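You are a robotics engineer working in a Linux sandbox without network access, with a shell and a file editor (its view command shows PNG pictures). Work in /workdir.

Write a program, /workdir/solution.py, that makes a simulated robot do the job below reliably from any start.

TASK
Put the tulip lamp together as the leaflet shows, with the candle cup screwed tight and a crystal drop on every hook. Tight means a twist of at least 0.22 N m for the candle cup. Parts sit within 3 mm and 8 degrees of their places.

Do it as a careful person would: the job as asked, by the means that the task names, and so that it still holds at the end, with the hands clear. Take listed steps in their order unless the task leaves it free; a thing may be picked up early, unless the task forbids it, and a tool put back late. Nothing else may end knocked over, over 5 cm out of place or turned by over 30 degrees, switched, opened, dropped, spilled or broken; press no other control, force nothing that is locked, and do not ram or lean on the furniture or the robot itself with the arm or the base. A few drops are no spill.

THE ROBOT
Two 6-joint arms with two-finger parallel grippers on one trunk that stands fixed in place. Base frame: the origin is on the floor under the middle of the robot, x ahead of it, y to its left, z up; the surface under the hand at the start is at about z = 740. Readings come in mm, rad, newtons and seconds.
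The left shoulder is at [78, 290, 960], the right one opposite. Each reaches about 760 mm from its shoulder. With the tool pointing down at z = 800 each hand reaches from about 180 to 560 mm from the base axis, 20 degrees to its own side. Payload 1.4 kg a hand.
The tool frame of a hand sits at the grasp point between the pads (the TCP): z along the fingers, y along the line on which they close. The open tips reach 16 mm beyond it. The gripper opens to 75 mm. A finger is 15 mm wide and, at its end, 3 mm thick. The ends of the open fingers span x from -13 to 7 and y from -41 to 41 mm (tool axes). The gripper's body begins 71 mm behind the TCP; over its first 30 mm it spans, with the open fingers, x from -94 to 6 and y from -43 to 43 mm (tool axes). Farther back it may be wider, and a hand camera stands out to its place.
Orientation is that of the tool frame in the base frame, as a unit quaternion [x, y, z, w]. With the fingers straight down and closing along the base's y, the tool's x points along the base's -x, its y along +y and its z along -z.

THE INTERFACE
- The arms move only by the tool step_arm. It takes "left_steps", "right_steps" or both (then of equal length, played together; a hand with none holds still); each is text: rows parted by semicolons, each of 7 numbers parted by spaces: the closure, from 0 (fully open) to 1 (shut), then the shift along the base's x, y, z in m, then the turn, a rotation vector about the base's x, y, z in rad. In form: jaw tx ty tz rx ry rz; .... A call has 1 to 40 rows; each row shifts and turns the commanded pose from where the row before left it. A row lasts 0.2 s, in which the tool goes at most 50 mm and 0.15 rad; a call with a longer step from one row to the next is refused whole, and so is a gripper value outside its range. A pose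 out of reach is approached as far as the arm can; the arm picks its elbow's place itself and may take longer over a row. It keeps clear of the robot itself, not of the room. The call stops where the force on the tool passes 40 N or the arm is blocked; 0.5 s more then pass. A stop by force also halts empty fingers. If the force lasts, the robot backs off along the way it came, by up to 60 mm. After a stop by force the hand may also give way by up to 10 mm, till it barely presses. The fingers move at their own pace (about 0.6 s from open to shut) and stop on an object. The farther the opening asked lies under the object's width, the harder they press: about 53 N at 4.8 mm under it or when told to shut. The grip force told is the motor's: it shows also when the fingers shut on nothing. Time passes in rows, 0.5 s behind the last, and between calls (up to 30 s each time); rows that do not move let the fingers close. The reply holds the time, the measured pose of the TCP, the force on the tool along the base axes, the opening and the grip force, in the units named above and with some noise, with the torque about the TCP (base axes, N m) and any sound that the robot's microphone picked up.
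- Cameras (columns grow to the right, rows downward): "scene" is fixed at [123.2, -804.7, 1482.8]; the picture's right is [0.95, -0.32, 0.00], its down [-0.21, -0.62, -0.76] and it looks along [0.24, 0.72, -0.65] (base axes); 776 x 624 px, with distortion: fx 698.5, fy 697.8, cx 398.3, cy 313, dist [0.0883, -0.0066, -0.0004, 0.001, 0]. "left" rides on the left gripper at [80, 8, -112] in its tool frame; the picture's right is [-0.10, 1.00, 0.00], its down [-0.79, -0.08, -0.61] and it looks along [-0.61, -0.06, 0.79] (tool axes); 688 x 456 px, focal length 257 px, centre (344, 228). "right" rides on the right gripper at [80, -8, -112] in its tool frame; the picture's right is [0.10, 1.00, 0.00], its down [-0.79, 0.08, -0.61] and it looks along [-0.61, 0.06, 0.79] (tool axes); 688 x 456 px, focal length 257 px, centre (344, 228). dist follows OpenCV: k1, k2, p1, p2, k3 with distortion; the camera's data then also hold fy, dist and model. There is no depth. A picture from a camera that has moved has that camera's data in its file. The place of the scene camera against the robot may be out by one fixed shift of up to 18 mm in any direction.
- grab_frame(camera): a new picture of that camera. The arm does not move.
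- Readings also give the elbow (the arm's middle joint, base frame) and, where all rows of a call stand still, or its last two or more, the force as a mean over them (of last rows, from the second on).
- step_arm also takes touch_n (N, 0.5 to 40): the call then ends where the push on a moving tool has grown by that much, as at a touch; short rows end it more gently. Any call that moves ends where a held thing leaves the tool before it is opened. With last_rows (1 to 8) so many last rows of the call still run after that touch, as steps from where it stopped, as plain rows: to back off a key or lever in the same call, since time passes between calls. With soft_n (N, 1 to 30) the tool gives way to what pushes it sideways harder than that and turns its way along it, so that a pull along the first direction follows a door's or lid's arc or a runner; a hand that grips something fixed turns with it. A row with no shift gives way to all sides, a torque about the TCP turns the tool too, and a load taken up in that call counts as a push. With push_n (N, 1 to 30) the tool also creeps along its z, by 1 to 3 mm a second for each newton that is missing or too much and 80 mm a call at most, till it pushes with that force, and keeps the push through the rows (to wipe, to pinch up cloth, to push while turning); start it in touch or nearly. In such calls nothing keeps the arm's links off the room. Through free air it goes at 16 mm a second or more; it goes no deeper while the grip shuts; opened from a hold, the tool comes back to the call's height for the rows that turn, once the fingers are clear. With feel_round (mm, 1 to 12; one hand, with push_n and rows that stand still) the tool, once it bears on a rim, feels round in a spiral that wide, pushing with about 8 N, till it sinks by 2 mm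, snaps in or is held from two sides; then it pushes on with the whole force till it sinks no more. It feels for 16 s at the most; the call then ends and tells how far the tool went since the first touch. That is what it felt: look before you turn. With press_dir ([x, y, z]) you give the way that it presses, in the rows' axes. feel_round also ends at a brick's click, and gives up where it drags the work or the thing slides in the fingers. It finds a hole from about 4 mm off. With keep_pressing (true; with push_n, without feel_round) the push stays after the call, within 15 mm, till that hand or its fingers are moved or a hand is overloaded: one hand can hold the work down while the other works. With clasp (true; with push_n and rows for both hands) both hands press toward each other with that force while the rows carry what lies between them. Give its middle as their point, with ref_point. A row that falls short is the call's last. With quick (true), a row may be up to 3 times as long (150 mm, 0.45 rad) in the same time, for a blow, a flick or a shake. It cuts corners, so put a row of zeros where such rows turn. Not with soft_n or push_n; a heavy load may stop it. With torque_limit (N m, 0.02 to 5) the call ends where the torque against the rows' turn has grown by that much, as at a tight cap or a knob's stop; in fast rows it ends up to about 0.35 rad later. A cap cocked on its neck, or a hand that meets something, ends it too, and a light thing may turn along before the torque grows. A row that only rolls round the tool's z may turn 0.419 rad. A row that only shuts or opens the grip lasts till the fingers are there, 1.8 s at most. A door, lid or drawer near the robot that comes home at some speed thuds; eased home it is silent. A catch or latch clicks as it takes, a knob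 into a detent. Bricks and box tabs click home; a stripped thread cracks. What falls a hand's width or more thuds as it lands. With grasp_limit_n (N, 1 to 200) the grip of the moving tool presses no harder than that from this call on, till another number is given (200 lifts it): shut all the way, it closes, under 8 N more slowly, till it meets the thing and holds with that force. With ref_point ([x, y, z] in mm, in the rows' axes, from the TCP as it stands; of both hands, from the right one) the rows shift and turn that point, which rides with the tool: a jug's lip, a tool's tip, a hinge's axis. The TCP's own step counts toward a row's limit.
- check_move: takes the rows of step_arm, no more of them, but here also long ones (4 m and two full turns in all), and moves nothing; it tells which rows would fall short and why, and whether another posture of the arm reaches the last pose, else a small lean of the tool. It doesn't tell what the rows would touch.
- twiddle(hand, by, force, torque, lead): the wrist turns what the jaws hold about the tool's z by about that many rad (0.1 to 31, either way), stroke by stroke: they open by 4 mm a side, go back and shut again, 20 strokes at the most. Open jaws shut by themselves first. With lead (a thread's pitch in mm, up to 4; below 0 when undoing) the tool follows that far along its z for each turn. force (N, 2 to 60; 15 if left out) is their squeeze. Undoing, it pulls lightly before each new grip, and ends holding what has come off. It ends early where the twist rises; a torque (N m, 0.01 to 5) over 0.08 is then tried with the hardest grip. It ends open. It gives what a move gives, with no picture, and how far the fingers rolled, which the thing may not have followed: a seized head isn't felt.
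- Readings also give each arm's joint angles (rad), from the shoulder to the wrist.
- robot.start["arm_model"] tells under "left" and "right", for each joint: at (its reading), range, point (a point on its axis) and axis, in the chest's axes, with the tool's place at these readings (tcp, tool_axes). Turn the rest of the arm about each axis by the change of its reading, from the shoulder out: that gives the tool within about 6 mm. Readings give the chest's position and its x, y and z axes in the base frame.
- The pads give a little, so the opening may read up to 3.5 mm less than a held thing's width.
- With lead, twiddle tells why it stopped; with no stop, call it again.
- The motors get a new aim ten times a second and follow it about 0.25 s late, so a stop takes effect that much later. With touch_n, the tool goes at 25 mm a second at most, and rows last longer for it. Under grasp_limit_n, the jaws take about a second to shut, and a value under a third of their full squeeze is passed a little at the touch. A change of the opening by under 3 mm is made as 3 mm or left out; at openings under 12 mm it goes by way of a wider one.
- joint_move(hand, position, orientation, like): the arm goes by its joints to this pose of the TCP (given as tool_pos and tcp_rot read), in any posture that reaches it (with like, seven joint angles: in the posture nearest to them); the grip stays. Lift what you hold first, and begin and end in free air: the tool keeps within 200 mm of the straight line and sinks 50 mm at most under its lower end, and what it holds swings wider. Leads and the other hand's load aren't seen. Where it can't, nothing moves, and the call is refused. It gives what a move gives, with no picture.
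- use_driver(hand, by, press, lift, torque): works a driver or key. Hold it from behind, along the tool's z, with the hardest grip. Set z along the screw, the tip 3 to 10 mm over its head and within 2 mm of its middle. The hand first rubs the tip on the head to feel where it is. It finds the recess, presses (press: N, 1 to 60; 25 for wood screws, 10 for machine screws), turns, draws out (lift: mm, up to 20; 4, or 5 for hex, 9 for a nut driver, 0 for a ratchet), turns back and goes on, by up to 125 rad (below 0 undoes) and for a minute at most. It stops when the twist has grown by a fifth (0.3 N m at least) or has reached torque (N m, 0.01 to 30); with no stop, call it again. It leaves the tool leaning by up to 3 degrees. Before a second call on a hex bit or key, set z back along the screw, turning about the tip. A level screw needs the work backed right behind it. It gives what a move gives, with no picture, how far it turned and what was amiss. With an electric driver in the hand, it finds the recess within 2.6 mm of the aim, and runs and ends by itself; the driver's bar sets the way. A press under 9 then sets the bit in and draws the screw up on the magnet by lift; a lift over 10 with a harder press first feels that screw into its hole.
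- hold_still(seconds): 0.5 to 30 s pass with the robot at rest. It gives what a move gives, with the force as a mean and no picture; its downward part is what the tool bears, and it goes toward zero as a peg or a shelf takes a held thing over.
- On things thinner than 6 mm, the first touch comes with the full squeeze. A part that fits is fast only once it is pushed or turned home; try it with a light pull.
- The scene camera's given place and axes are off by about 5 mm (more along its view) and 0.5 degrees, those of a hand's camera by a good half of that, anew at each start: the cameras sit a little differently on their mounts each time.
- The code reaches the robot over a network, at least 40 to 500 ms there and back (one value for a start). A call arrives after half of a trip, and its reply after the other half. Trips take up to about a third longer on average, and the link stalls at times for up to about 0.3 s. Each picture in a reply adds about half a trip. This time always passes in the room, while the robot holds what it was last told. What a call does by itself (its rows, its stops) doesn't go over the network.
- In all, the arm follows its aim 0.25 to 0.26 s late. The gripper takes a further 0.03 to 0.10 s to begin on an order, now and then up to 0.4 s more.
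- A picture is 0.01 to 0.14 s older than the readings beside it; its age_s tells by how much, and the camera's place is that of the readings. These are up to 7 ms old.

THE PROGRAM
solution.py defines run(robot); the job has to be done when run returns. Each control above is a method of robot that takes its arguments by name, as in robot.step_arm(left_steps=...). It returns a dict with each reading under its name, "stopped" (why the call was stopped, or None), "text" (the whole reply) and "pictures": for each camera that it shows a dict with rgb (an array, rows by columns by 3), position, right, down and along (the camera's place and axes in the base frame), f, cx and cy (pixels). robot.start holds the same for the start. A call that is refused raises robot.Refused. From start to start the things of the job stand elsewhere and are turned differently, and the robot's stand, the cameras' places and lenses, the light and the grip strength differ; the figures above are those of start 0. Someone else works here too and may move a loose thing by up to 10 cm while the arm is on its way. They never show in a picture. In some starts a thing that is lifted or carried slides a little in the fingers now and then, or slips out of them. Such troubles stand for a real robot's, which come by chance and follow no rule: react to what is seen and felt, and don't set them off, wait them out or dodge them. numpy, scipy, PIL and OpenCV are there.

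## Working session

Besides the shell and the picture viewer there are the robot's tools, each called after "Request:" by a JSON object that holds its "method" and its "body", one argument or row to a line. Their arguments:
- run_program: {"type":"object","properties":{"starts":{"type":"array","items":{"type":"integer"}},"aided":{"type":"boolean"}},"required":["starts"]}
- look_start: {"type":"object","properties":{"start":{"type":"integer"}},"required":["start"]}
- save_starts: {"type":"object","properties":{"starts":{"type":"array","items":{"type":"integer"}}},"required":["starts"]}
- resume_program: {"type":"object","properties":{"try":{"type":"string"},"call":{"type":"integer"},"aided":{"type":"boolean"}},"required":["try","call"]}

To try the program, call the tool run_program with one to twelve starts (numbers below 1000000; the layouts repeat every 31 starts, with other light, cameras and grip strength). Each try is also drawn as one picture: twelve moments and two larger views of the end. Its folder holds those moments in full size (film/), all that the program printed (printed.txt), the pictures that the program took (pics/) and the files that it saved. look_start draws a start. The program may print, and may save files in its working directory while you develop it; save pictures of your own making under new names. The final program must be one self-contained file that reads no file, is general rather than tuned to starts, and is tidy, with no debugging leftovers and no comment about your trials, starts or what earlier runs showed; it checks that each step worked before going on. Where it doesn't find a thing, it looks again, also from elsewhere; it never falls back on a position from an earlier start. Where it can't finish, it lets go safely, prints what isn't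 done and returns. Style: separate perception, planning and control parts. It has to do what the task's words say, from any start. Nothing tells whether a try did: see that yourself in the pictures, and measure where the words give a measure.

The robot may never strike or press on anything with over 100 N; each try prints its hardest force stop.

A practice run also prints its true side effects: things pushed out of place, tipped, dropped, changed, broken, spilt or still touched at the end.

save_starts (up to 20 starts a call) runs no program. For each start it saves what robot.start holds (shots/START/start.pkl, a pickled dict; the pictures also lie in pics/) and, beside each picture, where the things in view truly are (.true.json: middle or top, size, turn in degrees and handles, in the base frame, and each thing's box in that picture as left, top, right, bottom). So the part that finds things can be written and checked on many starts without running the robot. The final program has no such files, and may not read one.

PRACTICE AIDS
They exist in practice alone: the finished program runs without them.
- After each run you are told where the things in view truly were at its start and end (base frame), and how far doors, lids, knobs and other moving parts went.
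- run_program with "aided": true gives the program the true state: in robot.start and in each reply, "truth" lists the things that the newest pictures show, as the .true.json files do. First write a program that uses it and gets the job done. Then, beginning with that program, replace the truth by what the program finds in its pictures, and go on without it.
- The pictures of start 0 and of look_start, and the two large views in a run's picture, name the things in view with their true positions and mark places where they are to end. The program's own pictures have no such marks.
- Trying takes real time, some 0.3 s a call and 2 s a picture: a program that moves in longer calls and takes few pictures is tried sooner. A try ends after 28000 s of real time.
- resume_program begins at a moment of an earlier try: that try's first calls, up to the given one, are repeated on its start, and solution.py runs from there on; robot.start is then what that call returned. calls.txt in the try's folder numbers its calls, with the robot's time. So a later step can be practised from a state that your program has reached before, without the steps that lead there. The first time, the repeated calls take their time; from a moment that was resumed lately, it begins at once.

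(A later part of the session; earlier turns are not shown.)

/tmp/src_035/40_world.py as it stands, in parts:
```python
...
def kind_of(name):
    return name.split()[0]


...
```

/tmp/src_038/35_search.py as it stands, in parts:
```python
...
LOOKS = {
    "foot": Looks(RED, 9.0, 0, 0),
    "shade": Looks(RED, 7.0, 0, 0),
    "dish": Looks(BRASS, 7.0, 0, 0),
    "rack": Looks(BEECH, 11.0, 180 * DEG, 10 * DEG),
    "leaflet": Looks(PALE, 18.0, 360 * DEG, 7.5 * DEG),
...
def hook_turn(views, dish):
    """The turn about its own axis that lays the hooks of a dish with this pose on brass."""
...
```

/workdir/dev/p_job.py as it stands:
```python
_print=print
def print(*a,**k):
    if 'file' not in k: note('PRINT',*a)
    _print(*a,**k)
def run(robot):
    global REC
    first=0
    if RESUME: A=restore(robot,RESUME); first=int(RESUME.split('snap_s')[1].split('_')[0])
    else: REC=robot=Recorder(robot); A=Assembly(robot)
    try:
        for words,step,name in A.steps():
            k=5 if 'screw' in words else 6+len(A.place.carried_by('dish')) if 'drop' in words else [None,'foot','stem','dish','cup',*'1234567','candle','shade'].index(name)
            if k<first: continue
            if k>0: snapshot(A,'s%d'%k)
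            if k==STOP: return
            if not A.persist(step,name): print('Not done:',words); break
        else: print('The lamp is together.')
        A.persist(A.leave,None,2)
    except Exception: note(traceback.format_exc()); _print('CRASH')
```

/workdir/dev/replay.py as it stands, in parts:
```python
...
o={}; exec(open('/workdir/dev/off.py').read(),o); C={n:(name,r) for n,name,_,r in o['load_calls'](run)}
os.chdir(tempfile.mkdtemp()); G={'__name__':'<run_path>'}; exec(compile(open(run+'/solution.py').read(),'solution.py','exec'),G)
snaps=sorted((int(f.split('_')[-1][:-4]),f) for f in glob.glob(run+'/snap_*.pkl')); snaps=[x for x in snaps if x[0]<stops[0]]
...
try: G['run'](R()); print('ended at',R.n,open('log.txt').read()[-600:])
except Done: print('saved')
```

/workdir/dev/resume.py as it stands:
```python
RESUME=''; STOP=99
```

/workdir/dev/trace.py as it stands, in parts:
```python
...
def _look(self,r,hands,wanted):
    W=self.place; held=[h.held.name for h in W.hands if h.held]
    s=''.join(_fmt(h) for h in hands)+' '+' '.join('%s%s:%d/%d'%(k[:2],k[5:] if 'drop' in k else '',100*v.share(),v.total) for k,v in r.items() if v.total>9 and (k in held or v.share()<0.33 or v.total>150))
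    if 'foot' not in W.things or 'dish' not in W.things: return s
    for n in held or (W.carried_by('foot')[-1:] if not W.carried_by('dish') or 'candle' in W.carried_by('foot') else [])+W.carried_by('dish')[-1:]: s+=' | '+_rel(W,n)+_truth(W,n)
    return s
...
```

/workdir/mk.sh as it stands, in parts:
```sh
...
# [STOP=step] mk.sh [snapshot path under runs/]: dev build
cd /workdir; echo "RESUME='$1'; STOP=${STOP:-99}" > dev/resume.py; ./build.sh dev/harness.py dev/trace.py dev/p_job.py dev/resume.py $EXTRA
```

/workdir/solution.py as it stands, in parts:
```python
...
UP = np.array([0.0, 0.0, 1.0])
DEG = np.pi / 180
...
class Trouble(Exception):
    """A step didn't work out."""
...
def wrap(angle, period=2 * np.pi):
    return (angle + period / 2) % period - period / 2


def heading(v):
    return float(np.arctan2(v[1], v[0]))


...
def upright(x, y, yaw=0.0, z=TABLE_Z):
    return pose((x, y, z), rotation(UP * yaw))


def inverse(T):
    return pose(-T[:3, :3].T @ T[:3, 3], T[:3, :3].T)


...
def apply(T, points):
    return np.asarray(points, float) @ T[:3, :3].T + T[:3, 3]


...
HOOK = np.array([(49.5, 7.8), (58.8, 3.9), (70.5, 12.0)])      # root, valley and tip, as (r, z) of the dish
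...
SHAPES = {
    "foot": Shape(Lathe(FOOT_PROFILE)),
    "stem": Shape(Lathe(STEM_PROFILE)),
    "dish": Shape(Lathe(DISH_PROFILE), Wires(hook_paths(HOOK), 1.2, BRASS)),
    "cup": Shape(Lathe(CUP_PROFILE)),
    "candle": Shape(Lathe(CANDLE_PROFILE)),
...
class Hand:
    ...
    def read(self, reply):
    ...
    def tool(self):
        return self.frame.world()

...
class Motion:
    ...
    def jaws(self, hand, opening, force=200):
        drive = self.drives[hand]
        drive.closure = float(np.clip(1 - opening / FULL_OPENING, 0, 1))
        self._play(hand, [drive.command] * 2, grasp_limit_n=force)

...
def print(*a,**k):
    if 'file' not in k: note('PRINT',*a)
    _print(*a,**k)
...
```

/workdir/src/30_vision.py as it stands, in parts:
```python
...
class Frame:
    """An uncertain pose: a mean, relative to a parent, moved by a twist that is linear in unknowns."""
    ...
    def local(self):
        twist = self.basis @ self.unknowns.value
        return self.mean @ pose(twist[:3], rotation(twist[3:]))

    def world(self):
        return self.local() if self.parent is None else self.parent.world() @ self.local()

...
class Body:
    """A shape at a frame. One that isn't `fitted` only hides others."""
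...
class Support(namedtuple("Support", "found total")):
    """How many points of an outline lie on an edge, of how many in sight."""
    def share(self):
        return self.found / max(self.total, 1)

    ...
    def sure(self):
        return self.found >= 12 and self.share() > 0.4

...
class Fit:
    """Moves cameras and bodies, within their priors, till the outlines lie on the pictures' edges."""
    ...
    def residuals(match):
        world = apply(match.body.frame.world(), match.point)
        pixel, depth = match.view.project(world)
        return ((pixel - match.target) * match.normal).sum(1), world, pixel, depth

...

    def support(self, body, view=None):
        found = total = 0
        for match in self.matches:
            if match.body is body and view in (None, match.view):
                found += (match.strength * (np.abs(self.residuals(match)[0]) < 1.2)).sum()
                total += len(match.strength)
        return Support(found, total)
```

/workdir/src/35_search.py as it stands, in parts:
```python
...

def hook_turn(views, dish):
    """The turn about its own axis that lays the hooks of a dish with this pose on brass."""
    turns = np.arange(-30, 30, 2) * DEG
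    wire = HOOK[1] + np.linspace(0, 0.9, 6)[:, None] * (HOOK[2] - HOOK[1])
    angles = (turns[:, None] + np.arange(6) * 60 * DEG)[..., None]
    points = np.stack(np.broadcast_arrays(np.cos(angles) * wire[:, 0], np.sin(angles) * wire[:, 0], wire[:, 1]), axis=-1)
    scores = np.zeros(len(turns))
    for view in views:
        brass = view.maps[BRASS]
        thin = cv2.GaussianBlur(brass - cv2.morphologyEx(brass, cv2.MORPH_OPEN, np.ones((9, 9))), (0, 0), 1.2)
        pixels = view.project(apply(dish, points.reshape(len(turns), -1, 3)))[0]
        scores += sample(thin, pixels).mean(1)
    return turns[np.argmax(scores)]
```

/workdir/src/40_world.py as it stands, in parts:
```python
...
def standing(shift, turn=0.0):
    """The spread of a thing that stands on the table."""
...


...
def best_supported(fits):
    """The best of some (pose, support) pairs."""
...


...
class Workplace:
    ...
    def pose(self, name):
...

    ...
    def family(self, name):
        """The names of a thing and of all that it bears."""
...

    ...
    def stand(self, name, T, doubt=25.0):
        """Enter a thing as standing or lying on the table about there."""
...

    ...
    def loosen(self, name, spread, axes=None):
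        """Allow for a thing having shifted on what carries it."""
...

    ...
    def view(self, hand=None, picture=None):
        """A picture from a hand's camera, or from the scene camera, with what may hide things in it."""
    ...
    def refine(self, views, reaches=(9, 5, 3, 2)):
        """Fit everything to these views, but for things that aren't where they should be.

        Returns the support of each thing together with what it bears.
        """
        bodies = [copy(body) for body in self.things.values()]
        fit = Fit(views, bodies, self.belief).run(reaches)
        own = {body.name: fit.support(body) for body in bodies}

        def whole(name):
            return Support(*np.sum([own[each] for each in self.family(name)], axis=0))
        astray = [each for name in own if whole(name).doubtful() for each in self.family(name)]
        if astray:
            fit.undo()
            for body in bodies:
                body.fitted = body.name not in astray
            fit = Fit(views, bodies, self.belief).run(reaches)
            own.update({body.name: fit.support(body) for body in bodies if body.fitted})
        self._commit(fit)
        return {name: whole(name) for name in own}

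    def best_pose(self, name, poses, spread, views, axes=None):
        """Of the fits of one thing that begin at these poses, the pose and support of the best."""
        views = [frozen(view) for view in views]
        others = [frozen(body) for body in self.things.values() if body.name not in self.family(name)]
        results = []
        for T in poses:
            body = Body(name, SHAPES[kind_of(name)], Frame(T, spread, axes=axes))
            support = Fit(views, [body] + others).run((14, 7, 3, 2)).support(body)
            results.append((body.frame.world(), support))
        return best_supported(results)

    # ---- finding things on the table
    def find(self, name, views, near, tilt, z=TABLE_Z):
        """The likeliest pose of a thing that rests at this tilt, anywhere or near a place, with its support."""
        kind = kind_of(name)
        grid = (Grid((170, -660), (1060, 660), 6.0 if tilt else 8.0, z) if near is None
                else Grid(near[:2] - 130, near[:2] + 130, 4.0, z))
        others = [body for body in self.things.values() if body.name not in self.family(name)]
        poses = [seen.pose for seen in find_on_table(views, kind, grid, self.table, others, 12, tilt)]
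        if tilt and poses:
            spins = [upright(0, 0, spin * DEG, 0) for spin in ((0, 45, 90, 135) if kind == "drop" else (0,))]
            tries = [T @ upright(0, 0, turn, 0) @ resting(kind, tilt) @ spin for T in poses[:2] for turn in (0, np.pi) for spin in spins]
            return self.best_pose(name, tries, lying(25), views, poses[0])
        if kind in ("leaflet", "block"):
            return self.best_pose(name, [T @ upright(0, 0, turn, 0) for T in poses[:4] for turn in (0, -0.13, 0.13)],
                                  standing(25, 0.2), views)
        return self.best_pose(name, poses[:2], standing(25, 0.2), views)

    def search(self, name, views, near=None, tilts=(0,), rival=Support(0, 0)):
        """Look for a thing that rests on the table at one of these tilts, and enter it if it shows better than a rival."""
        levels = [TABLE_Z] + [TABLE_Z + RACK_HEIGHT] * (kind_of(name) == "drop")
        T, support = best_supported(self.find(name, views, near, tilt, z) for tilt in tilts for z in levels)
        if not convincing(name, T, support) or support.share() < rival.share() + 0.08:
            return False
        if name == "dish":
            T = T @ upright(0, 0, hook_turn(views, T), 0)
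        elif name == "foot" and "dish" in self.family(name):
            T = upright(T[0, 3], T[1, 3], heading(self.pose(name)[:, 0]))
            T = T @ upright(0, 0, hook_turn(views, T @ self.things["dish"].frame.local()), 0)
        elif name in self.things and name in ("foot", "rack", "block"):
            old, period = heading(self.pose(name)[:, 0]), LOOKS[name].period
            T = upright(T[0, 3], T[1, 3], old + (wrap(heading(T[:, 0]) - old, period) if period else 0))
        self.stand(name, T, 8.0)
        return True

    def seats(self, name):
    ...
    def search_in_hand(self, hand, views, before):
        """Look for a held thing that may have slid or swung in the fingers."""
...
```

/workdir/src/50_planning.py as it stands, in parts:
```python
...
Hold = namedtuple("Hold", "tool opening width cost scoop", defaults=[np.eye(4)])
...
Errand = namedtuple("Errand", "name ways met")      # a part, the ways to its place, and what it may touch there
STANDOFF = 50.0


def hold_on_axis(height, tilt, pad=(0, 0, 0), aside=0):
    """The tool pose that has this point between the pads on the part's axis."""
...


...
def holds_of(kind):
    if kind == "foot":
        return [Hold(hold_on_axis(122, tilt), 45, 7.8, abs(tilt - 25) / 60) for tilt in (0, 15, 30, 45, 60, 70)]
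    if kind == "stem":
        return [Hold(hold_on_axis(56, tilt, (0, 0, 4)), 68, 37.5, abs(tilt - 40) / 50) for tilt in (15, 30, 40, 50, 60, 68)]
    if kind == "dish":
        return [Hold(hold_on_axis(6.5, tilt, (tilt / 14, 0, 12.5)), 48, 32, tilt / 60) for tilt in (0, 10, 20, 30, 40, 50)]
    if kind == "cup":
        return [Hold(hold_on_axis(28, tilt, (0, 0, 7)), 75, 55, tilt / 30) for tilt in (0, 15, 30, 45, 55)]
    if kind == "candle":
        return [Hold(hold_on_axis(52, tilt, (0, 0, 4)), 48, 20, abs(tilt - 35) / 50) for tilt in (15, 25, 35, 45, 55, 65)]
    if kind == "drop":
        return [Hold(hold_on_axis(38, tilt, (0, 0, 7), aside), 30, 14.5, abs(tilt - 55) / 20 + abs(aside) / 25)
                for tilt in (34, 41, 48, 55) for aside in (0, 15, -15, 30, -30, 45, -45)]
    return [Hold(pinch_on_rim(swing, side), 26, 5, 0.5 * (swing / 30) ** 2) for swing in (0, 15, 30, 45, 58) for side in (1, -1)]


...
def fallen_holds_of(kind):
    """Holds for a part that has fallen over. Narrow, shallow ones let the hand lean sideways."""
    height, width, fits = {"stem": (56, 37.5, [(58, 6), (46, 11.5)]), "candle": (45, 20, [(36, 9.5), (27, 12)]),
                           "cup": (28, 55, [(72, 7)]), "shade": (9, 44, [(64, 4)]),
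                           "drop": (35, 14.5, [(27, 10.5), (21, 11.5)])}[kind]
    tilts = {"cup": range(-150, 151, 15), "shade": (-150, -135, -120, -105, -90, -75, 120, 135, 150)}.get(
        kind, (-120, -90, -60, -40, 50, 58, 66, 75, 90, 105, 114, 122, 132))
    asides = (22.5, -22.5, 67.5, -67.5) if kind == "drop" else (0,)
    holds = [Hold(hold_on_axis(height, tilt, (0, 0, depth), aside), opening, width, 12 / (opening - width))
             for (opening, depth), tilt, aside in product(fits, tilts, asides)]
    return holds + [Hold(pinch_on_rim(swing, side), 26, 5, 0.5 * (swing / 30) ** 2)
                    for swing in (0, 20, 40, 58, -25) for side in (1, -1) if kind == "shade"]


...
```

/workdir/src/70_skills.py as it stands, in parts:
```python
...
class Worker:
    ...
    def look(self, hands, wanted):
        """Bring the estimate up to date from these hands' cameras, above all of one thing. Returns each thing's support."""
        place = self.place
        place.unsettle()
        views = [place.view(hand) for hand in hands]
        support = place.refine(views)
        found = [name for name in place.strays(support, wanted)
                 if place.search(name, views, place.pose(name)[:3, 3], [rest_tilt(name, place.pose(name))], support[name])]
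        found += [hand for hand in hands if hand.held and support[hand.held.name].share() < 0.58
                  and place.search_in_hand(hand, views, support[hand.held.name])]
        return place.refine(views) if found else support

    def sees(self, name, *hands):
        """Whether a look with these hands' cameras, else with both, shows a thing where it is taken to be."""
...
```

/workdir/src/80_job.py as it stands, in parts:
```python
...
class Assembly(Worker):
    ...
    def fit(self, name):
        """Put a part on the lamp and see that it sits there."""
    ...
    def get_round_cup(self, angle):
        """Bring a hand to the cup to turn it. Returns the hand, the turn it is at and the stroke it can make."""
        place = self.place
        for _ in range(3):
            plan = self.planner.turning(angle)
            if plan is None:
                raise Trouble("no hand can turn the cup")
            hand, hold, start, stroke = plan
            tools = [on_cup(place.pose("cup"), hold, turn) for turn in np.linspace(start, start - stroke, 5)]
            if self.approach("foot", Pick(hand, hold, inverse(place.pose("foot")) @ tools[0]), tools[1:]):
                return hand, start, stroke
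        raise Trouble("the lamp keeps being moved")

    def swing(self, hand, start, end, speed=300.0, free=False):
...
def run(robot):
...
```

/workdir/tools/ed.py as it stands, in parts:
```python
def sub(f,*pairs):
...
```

View /workdir/view/m.png

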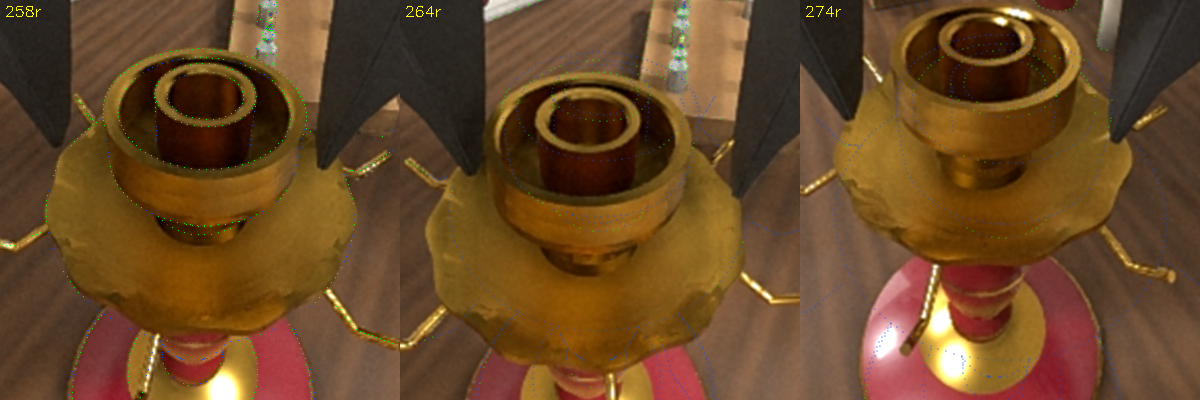

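```bash
cd /workdir && grep -n "hook_turn\|\.support(" src/*.py && python3 - <<'E'
import sys; sys.path.insert(0,'tools')
from ed import sub
s=open('src/35_search.py').read(); open('src/35_search.py','w').write(s[:s.index('def hook_turn')].rstrip()+'\n')
sub('src/30_vision.py','''    def support(self, body, view=None):
        found = total = 0
        for match in self.matches:
            if match.body is body and view in (None, match.view):
                found += (match.strength * (np.abs(self.residuals(match)[0]) < 1.2)).sum()
                total += len(match.strength)
        return Support(found, total)
''','''    def support(self, *bodies, beyond=0.0):
        """The support of the bodies' outlines, as far as they lie beyond a radius."""
        found = total = 0
        for match in self.matches:
            if match.body in bodies:
                counted = np.hypot(*match.point[:, :2].T) >= beyond
                found += (counted * match.strength * (np.abs(self.residuals(match)[0]) < 1.2)).sum()
                total += counted.sum()
        return Support(found, total)
''')
sub('src/40_world.py',
'''        Returns the support of each thing together with what it bears.
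''','''        Returns the support of each thing together with what it bears, and that of the hooks.
''',
'''        own = {body.name: fit.support(body) for body in bodies}
''','''        own = {body.name: fit.support(body) for body in bodies}
        hooks = fit.support(*(body for body in bodies if body.name == "dish"), beyond=HOOK[0, 0])
''',
'''        return {name: whole(name) for name in own}
''','''        return dict({name: whole(name) for name in own}, hooks=hooks)
''',
'''        """Of the fits of one thing that begin at these poses, the pose and support of the best."""
''','''        """Of the fits of a thing and what it bears that begin at these poses, the pose and support of the best."""
''',
'''            body = Body(name, SHAPES[kind_of(name)], Frame(T, spread, axes=axes))
            support = Fit(views, [body] + others).run((14, 7, 3, 2)).support(body)
            results.append((body.frame.world(), support))
        return best_supported(results)
''','''            frame = Frame(T, spread, axes=axes)
            bodies = [Body(name, SHAPES[kind_of(name)], frame)] + [
                Body(each, self.things[each].shape, Frame(inverse(self.pose(name)) @ self.pose(each), parent=frame))
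                for each in self.family(name)[1:]]
            support = Fit(views, bodies + others).run((14, 7, 3, 2)).support(*bodies)
            results.append((frame.world(), support))
        return best_supported(results)

    def best_turn(self, name, T, views):
        """The pose near this one, of the dish or of the lamp, at which the hooks show."""
        return self.best_pose(name, [T @ upright(0, 0, turn * DEG, 0) for turn in range(-25, 30, 10)], standing(3, 0.1), views)[0]
''',
'''        if name == "dish":
            T = T @ upright(0, 0, hook_turn(views, T), 0)
        elif name == "foot" and "dish" in self.family(name):
            T = upright(T[0, 3], T[1, 3], heading(self.pose(name)[:, 0]))
            T = T @ upright(0, 0, hook_turn(views, T @ self.things["dish"].frame.local()), 0)
        elif name in self.things and name in ("foot", "rack", "block"):
            old, period = heading(self.pose(name)[:, 0]), LOOKS[name].period
            T = upright(T[0, 3], T[1, 3], old + (wrap(heading(T[:, 0]) - old, period) if period else 0))
        self.stand(name, T, 8.0)
        return True
''','''        self.stand(name, self.best_turn(name, T, views) if "dish" in self.family(name) else T, 8.0)
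        return True
''',
'''        if kind in ("leaflet", "block"):
            return self.best_pose(name, [T @''','''        if name in self.things and name in ("foot", "rack"):
            old, period = heading(self.pose(name)[:, 0]), LOOKS[name].period
            poses = [upright(*T[:2, 3], old + (wrap(heading(T[:, 0]) - old, period) if period else 0)) for T in poses]
        if kind in ("leaflet", "block"):
            return self.best_pose(name, [T @''')
sub('src/70_skills.py',
'''                  and place.search_in_hand(hand, views, support[hand.held.name])]
        return''','''                  and place.search_in_hand(hand, views, support[hand.held.name])]
        if wanted == "hooks" and support["hooks"].share() < 0.5:
            found.append(place.stand("foot", place.best_turn("foot", place.pose("foot"), views), 2.0))
        return''')
sub('src/80_job.py',
'''        place = self.place
        self.motion.jaws(hand, hand.hold.opening)
        place.stand("foot", place.pose("foot") @ upright(0, 0, turned_by, 0), 3.0)
        views = [place.view(hand)]
        place.refine(views)
        extra = hook_turn(views, place.pose("dish"))
        place.stand("foot", place.pose("foot") @ upright(0, 0, extra, 0), 2.0)
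        place.loosen("cup", (0, 0, 1, 0, 0, 0))
        place.refine(views, (5, 3, 2))
        return extra
''','''        place, expected = self.place, self.place.pose("foot") @ upright(0, 0, turned_by, 0)
        dragged = upright(*apply(hand.tool() @ inverse(hand.hold.tool), CUP_GRIP * UP)[:2], heading(expected[:, 0]))
        self.motion.jaws(hand, hand.hold.opening)
        views = [place.view(hand)]
        T = place.best_pose("foot", [expected, dragged], standing(5, 0.1), views)[0]
        place.stand("foot", place.best_turn("foot", T, views), 2.0)
        place.loosen("cup", (0, 0, 1, 0, 0, 0))
        if not place.refine(views, (5, 3, 2))["foot"].sure():
            raise Trouble("the lamp isn't where the fingers left it")
        return wrap(heading(place.pose("foot")[:, 0]) - heading(expected[:, 0]))
''')
sub('src/50_planning.py','''STANDOFF = 50.0
''','''STANDOFF = 50.0
CUP_GRIP = 28.0                                     # the height at which the fingers hold the cup
''','''[Hold(hold_on_axis(28, tilt, (0, 0, 7)), 75''','''[Hold(hold_on_axis(CUP_GRIP, tilt, (0, 0, 7)), 75''','''"cup": (28, 55''','''"cup": (CUP_GRIP, 55''')
sub('dev/replay.py',"open(run+'/solution.py').read()","open('/workdir/solution.py' if os.environ.get('NEW') else run+'/solution.py').read()",
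"except Done: print('saved')","except Done: print(open('log.txt').read() if os.environ.get('NEW') else 'saved')")
sub('dev/trace.py',"v.total>150))","v.total>150 or k=='hooks'))")
E
sed -n '/def look(self/,/def sees/p' src/70_skills.py
```

```text
src/35_search.py:160:def hook_turn(views, dish):
src/40_world.py:169:        own = {body.name: fit.support(body) for body in bodies}
src/40_world.py:179:            own.update({body.name: fit.support(body) for body in bodies if body.fitted})
src/40_world.py:190:            support = Fit(views, [body] + others).run((14, 7, 3, 2)).support(body)
src/40_world.py:219:            T = T @ upright(0, 0, hook_turn(views, T), 0)
src/40_world.py:222:            T = T @ upright(0, 0, hook_turn(views, T @ self.things["dish"].frame.local()), 0)
src/80_job.py:123:        extra = hook_turn(views, place.pose("dish"))
    def look(self, hands, wanted):
        """Bring the estimate up to date from these hands' cameras, above all of one thing. Returns each thing's support."""
        place = self.place
        place.unsettle()
        views = [place.view(hand) for hand in hands]
        support = place.refine(views)
        found = [name for name in place.strays(support, wanted)
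                 if place.search(name, views, place.pose(name)[:3, 3], [rest_tilt(name, place.pose(name))], support[name])]
        found += [hand for hand in hands if hand.held and support[hand.held.name].share() < 0.58
                  and place.search_in_hand(hand, views, support[hand.held.name])]
        if wanted == "hooks" and support["hooks"].share() < 0.5:
            found.append(place.stand("foot", place.best_turn("foot", place.pose("foot"), views), 2.0))
        return place.refine(views) if found else support

    def sees(self, name, *hands):
```

```bash
cd /workdir && wc -l src/*.py && cat mk.sh build.sh
```

```text
    22 src/00_head.py
   110 src/10_geometry.py
   245 src/20_shapes.py
    77 src/25_parts.py
   141 src/27_robot.py
   285 src/30_vision.py
   130 src/33_calibration.py
   157 src/35_search.py
   298 src/40_world.py
   540 src/50_planning.py
   168 src/60_control.py
   292 src/70_skills.py
   263 src/80_job.py
  2728 total
#!/bin/bash
# [STOP=step] mk.sh [snapshot path under runs/]: dev build
cd /workdir; echo "RESUME='$1'; STOP=${STOP:-99}" > dev/resume.py; ./build.sh dev/harness.py dev/trace.py dev/p_job.py dev/resume.py $EXTRA
#!/bin/bash
# build.sh [dev files...]: concatenates the sources (and optional dev code) into solution.py
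cd /workdir
python3 - "$@" <<'P'
import sys,glob
parts=[open(f).read().strip('\n') for f in sorted(glob.glob('src/*.py'))+sys.argv[1:]]
open('solution.py','w').write('\n\n\n'.join(parts)+'\n')
P
python3 -m py_compile solution.py && rm -rf __pycache__ && wc -l solution.py
```

```bash
cd /workdir && cat src/40_world.py
```

```text
# ======================================================================
# Perception: the state of the workplace
# ======================================================================

def standing(shift, turn=0.0):
    """The spread of a thing that stands on the table."""
    return (shift, shift, 0, 0, 0, turn)


def lying(shift):
    """The spread of a thing that lies on the table, in axes that stand under it."""
    return (shift, shift, 1.5, 0.06, 0.06, 0.2)


def loose(shift, turn):
    return (shift,) * 3 + (turn,) * 3


def best_supported(fits):
    """The best of some (pose, support) pairs."""
    return max(fits, key=lambda fit: fit[1].weight(), default=(None, Support(0, 0)))


def convincing(name, T, support):
    """Whether a thing that was searched for is really there. The many edges of a drop often meet others by chance."""
    if kind_of(name) == "drop":
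        return support.found > 0.45 * support.total + 15
    return support.found >= 15 and support.share() > (0.4 if rest_tilt(name, T) else 0.33)


def at_hook(hook, attitude, eye=HOOK[1] - (0, EYE_PLAY)):
    """The pose of a drop whose eye is at this (r, z) in a hook's frame."""
    return hook @ pose((eye[0], 0, eye[1]), attitude) @ pose(-EYE_HEIGHT * UP)


def frozen(item):
    """A copy of a body or view that no fit moves."""
    item = copy(item)
    item.frame = Frame(item.frame.world())
    if isinstance(item, View):
        item.screens = [frozen(screen) for screen in item.screens]
    else:
        item.fitted = False
    return item


class Workplace:
    """Keeps one consistent estimate of the arms, the cameras and the things."""

    LANDMARKS = ("foot", "dish", "stem", "cup", "shade", "candle")
    DRIFT = 0.03                # the share of its prior spread that each unknown regains per look

    def __init__(self, robot):
        self.robot = robot
        self.hands = [Hand(name, robot.start) for name in HANDS]
        self.scene_camera = Frame(camera_pose(robot.start["pictures"]["scene"]), loose(12, 0.012))
        self.belief = Belief()
        self.things = {}
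        self.table = None

    def other(self, hand):
        return self.hands[1 - self.hands.index(hand)]

    def pose(self, name):
        return self.things[name].frame.world()

    def carried_by(self, name):
        """The names of the things that rest on this one."""
        return [body.name for body in self.things.values() if body.frame.parent is self.things[name].frame]

    def family(self, name):
        """The names of a thing and of all that it bears."""
        names = [name]
        for each in names:
            names += self.carried_by(each) if each in self.things else []
        return names

    def holder(self, name):
        return next((hand for hand in self.hands if hand.held and hand.held.name == name), None)

    def hook(self, number, turn=0.0):
        """A hook's pose, which lies on the dish's axis with x along the hook."""
        return self.pose("dish") @ upright(0, 0, number * 60 * DEG + turn, 0)

    def hook_near(self, drop):
        return round(heading(apply(inverse(self.pose("dish")) @ drop, EYE_HEIGHT * UP)) / DEG / 60) % 6

    def unhung(self):
        return [name for name in self.things if kind_of(name) == "drop" and name not in self.carried_by("dish")]

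    def free_hooks(self, but_for=None):
        return sorted(set(range(6)) - {self.hook_near(self.pose(name)) for name in self.carried_by("dish") if name != but_for})

    def free_holes(self, but_for=None):
        taken = [self.things[name].frame.local()[:3, 3] for name in self.carried_by("rack") if name != but_for]
        return [pose(hole) for hole in RACK_HOLES if all(np.linalg.norm(each - hole) > 20 for each in taken)]

    def imagined(self):
        """A copy in which things can be moved about at will."""
        place, frames = copy(self), {body.frame: copy(body.frame) for body in self.things.values()}
        for frame in frames.values():
            frame.parent = frames.get(frame.parent, frame.parent)
        place.things = {name: Body(name, body.shape, frames[body.frame]) for name, body in self.things.items()}
        return place

    # ---- what rests on what

    def stand(self, name, T, doubt=25.0):
        """Enter a thing as standing or lying on the table about there."""
        if rest_tilt(name, T):
            self.attach(name, None, T, lying(doubt), pose(apply(T, SHAPES[kind_of(name)].middle)))
        else:
            spread = standing(doubt, 0.2 if name in ("dish", "rack", "leaflet", "block", "foot") else 0)
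            self.attach(name, None, upright(T[0, 3], T[1, 3], heading(T[:, 0])), spread)

    def attach(self, name, parent, local, spread, axes=None):
        body = self.things.setdefault(name, Body(name, SHAPES[kind_of(name)], Frame(local)))
        body.frame.seat(local, spread, parent, axes)

    def hang(self, name, number, turn):
        """Enter a drop as hanging on a hook."""
        local = at_hook(upright(0, 0, number * 60 * DEG, 0), rotation(UP * turn))
        self.attach(name, self.things["dish"].frame, local, (2, 2, 2, 0.05, 0.05, 0.2))

    def loosen(self, name, spread, axes=None):
        """Allow for a thing having shifted on what carries it."""
        frame = self.things[name].frame
        frame.seat(frame.local(), spread, frame.parent, axes)

    def unsettle(self):
        """Allow for held things sliding in the fingers, and for fallen ones rolling."""
        for name, body in self.things.items():
            if self.holder(name):
                self.loosen(name, (1.5, 0.4, 1.5, 0.015, 0.04, 0.015), np.eye(4))
            elif body.frame.parent is None and rest_tilt(name, self.pose(name)):
                self.stand(name, self.pose(name), 4.0)

    # ---- pictures

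    def view(self, hand=None, picture=None):
        """A picture from a hand's camera, or from the scene camera, with what may hide things in it."""
        camera = hand.name if hand else "scene"
        picture = picture or self.robot.grab_frame(camera=camera)["pictures"][camera]
        view = View(picture, hand.calibration.camera_frame(hand.frame.parent) if hand else self.scene_camera)
        view.screens = [Body("trunk", shape, Frame(T), fitted=False) for shape, T in TRUNK_SCREENS]
        for each in self.hands:
            view.screens += each.screens() + ([] if each is hand else each.link_screens())
        return view

    def _commit(self, fit):
        lasting = [self.scene_camera.unknowns] + [body.frame.unknowns for body in self.things.values()]
        fit.commit(lasting + [unknowns for hand in self.hands for unknowns in hand.calibration.lasting()])
        self.belief.covariance += self.DRIFT ** 2 * np.eye(len(self.belief.covariance))

    def gauge_camera(self, hand, view):
        """Learn how a hand's camera sits on its mount from the edges of the fingers."""
        view = copy(view)
        view.screens = []
        fingers = Body(hand.name, finger_borders(hand.opening), Frame(np.eye(4), loose(0.2, 0), view.frame.parent))
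        self._commit(Fit([view], [fingers], self.belief).run((10, 6, 3, 2)))

    def refine(self, views, reaches=(9, 5, 3, 2)):
        """Fit everything to these views, but for things that aren't where they should be.

        Returns the support of each thing together with what it bears, and that of the hooks.
        """
        bodies = [copy(body) for body in self.things.values()]
        fit = Fit(views, bodies, self.belief).run(reaches)
        own = {body.name: fit.support(body) for body in bodies}
        hooks = fit.support(*(body for body in bodies if body.name == "dish"), beyond=HOOK[0, 0])

        def whole(name):
            return Support(*np.sum([own[each] for each in self.family(name)], axis=0))
        astray = [each for name in own if whole(name).doubtful() for each in self.family(name)]
        if astray:
            fit.undo()
            for body in bodies:
                body.fitted = body.name not in astray
            fit = Fit(views, bodies, self.belief).run(reaches)
            own.update({body.name: fit.support(body) for body in bodies if body.fitted})
        self._commit(fit)
        return dict({name: whole(name) for name in own}, hooks=hooks)

    def best_pose(self, name, poses, spread, views, axes=None):
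        """Of the fits of a thing and what it bears that begin at these poses, the pose and support of the best."""
        views = [frozen(view) for view in views]
        others = [frozen(body) for body in self.things.values() if body.name not in self.family(name)]
        results = []
        for T in poses:
            frame = Frame(T, spread, axes=axes)
            bodies = [Body(name, SHAPES[kind_of(name)], frame)] + [
                Body(each, self.things[each].shape, Frame(inverse(self.pose(name)) @ self.pose(each), parent=frame))
                for each in self.family(name)[1:]]
            support = Fit(views, bodies + others).run((14, 7, 3, 2)).support(*bodies)
            results.append((frame.world(), support))
        return best_supported(results)

    def best_turn(self, name, T, views):
        """The pose near this one, of the dish or of the lamp, at which the hooks show."""
        return self.best_pose(name, [T @ upright(0, 0, turn * DEG, 0) for turn in range(-25, 30, 10)], standing(3, 0.1), views)[0]

    # ---- finding things on the table

    def find(self, name, views, near, tilt, z=TABLE_Z):
        """The likeliest pose of a thing that rests at this tilt, anywhere or near a place, with its support."""
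        kind = kind_of(name)
        grid = (Grid((170, -660), (1060, 660), 6.0 if tilt else 8.0, z) if near is None
                else Grid(near[:2] - 130, near[:2] + 130, 4.0, z))
        others = [body for body in self.things.values() if body.name not in self.family(name)]
        poses = [seen.pose for seen in find_on_table(views, kind, grid, self.table, others, 12, tilt)]
        if tilt and poses:
            spins = [upright(0, 0, spin * DEG, 0) for spin in ((0, 45, 90, 135) if kind == "drop" else (0,))]
            tries = [T @ upright(0, 0, turn, 0) @ resting(kind, tilt) @ spin for T in poses[:2] for turn in (0, np.pi) for spin in spins]
            return self.best_pose(name, tries, lying(25), views, poses[0])
        if name in self.things and name in ("foot", "rack"):
            old, period = heading(self.pose(name)[:, 0]), LOOKS[name].period
            poses = [upright(*T[:2, 3], old + (wrap(heading(T[:, 0]) - old, period) if period else 0)) for T in poses]
        if kind in ("leaflet", "block"):
            return self.best_pose(name, [T @ upright(0, 0, turn, 0) for T in poses[:4] for turn in (0, -0.13, 0.13)],
                                  standing(25, 0.2), views)
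        return self.best_pose(name, poses[:2], standing(25, 0.2), views)

    def search(self, name, views, near=None, tilts=(0,), rival=Support(0, 0)):
        """Look for a thing that rests on the table at one of these tilts, and enter it if it shows better than a rival."""
        levels = [TABLE_Z] + [TABLE_Z + RACK_HEIGHT] * (kind_of(name) == "drop")
        T, support = best_supported(self.find(name, views, near, tilt, z) for tilt in tilts for z in levels)
        if not convincing(name, T, support) or support.share() < rival.share() + 0.08:
            return False
        self.stand(name, self.best_turn(name, T, views) if "dish" in self.family(name) else T, 8.0)
        return True

    def seats(self, name):
        """The poses, on each thing that can bear it, in which a part may be."""
        if kind_of(name) != "drop":
            turn = heading((inverse(self.pose("foot")) @ self.pose(name))[:, 0])
            return {"foot": [upright(0, 0, turn, z) for z in np.arange(SEATS[name], ENTRIES[name], 7)]} if name in SEATS else {}
        holes = [hole @ rotated for hole in self.free_holes(name) for rotated in
                 [upright(0, 0, spin * DEG, 0) for spin in (0, 45, 90, 135)]
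                 + [pose(R=rotation(0.22 * level(k * np.pi / 2))) for k in range(4)]]
        return {"rack": holes, "dish": [at_hook(upright(0, 0, k * 60 * DEG, 0), np.eye(3)) for k in self.free_hooks(name)]}

    def relocate(self, name, views, near=None):
        """Look for a thing wherever it may have got to, and enter it where it shows best."""
        rival = Support(0, 0)
        for parent, poses in self.seats(name).items():
            T, support = self.best_pose(name, [self.pose(parent) @ each for each in poses], (2, 2, 3, 0.1, 0.1, 0.3), views)
            if support.sure() and convincing(name, T, support) and support.weight() > rival.weight():
                self.attach(name, self.things[parent].frame, inverse(self.pose(parent)) @ T, loose(1.5, 0.03))
                rival = support
        return self.search(name, views, near, [0] * (name in LOOKS) + FALLEN.get(kind_of(name), []), rival) or rival.sure()

    def strays(self, support, wanted=None):
        """The things on the table that are missing from their places, or that bear a wanted thing which isn't seen well."""
        return [name for name, body in self.things.items() if body.frame.parent is None
                and (support[name].doubtful() or wanted in self.family(name) and not support[wanted].sure())]

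    def search_in_hand(self, hand, views, before):
        """Look for a held thing that may have slid or swung in the fingers."""
        name, tool = hand.held.name, hand.tool()
        slips = [(0, 0, sink) for sink in range(0, 36, 7)] + [(0, 0.2, 2), (0, -0.2, 2), (0.13, 0, 0), (-0.13, 0, 0)]
        poses = [shifted(turned(self.pose(name), tool[:3, :3] @ (roll, swing, 0), tool[:3, 3]), -sink * UP)
                 for roll, swing, sink in slips]
        T, support = self.best_pose(name, poses, (4, 0.6, 4, 0.08, 0.15, 0.04), views, tool)
        if not support.sure() or support.share() < before.share() + 0.1:
            return False
        self.attach(name, hand.frame, inverse(tool) @ T, loose(1.0, 0.02))
        return True

    def _align(self, views):
        """Move the cameras till the sightings of each landmark fall on one place."""
        grid, matches = Grid((170, -660), (900, 660), 8.0), []
        for kind in self.LANDMARKS:
            sightings = find_on_table(views, kind, grid, self.table, self.things.values(), 45)
            if len(sightings) >= 2:
                self.stand(kind, sightings[0].pose)
                middle = np.tile(SHAPES[kind].middle * UP, (2, 1))
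                matches += [Match(view, self.things[kind], middle, np.eye(2), view.project(apply(T, middle))[0],
                                  np.full(2, 0.15 * score ** 2)) for view, T, score in sightings]
        fit = Fit(views, list(self.things.values()), self.belief)
        fit.matches = matches
        for scale in (20, 12, 8, 5, 3, 2, 2):
            fit.step(scale)
        return fit.run((7, 4, 2))

    def survey(self, views):
        """Find the things, and how the arms and cameras are off, from views all over the table."""
        self.things, self.table = {}, TableTop(views)
        aligned = self._align(views)
        self.things, self.table = {}, TableTop(views)
        for kind in LOOKS:
            self.search(kind, views)
        self.enter_drops()
        self._commit(Fit(views, list(self.things.values()), self.belief, aligned).run((5, 3, 2)))

    def enter_drops(self):
        if "rack" in self.things:
            for k, hole in enumerate(RACK_HOLES):
                self.attach(f"drop {k + 1}", self.things["rack"].frame, pose(hole), (0.7, 0.7, 0, 0.02, 0.02, 0.05))
```

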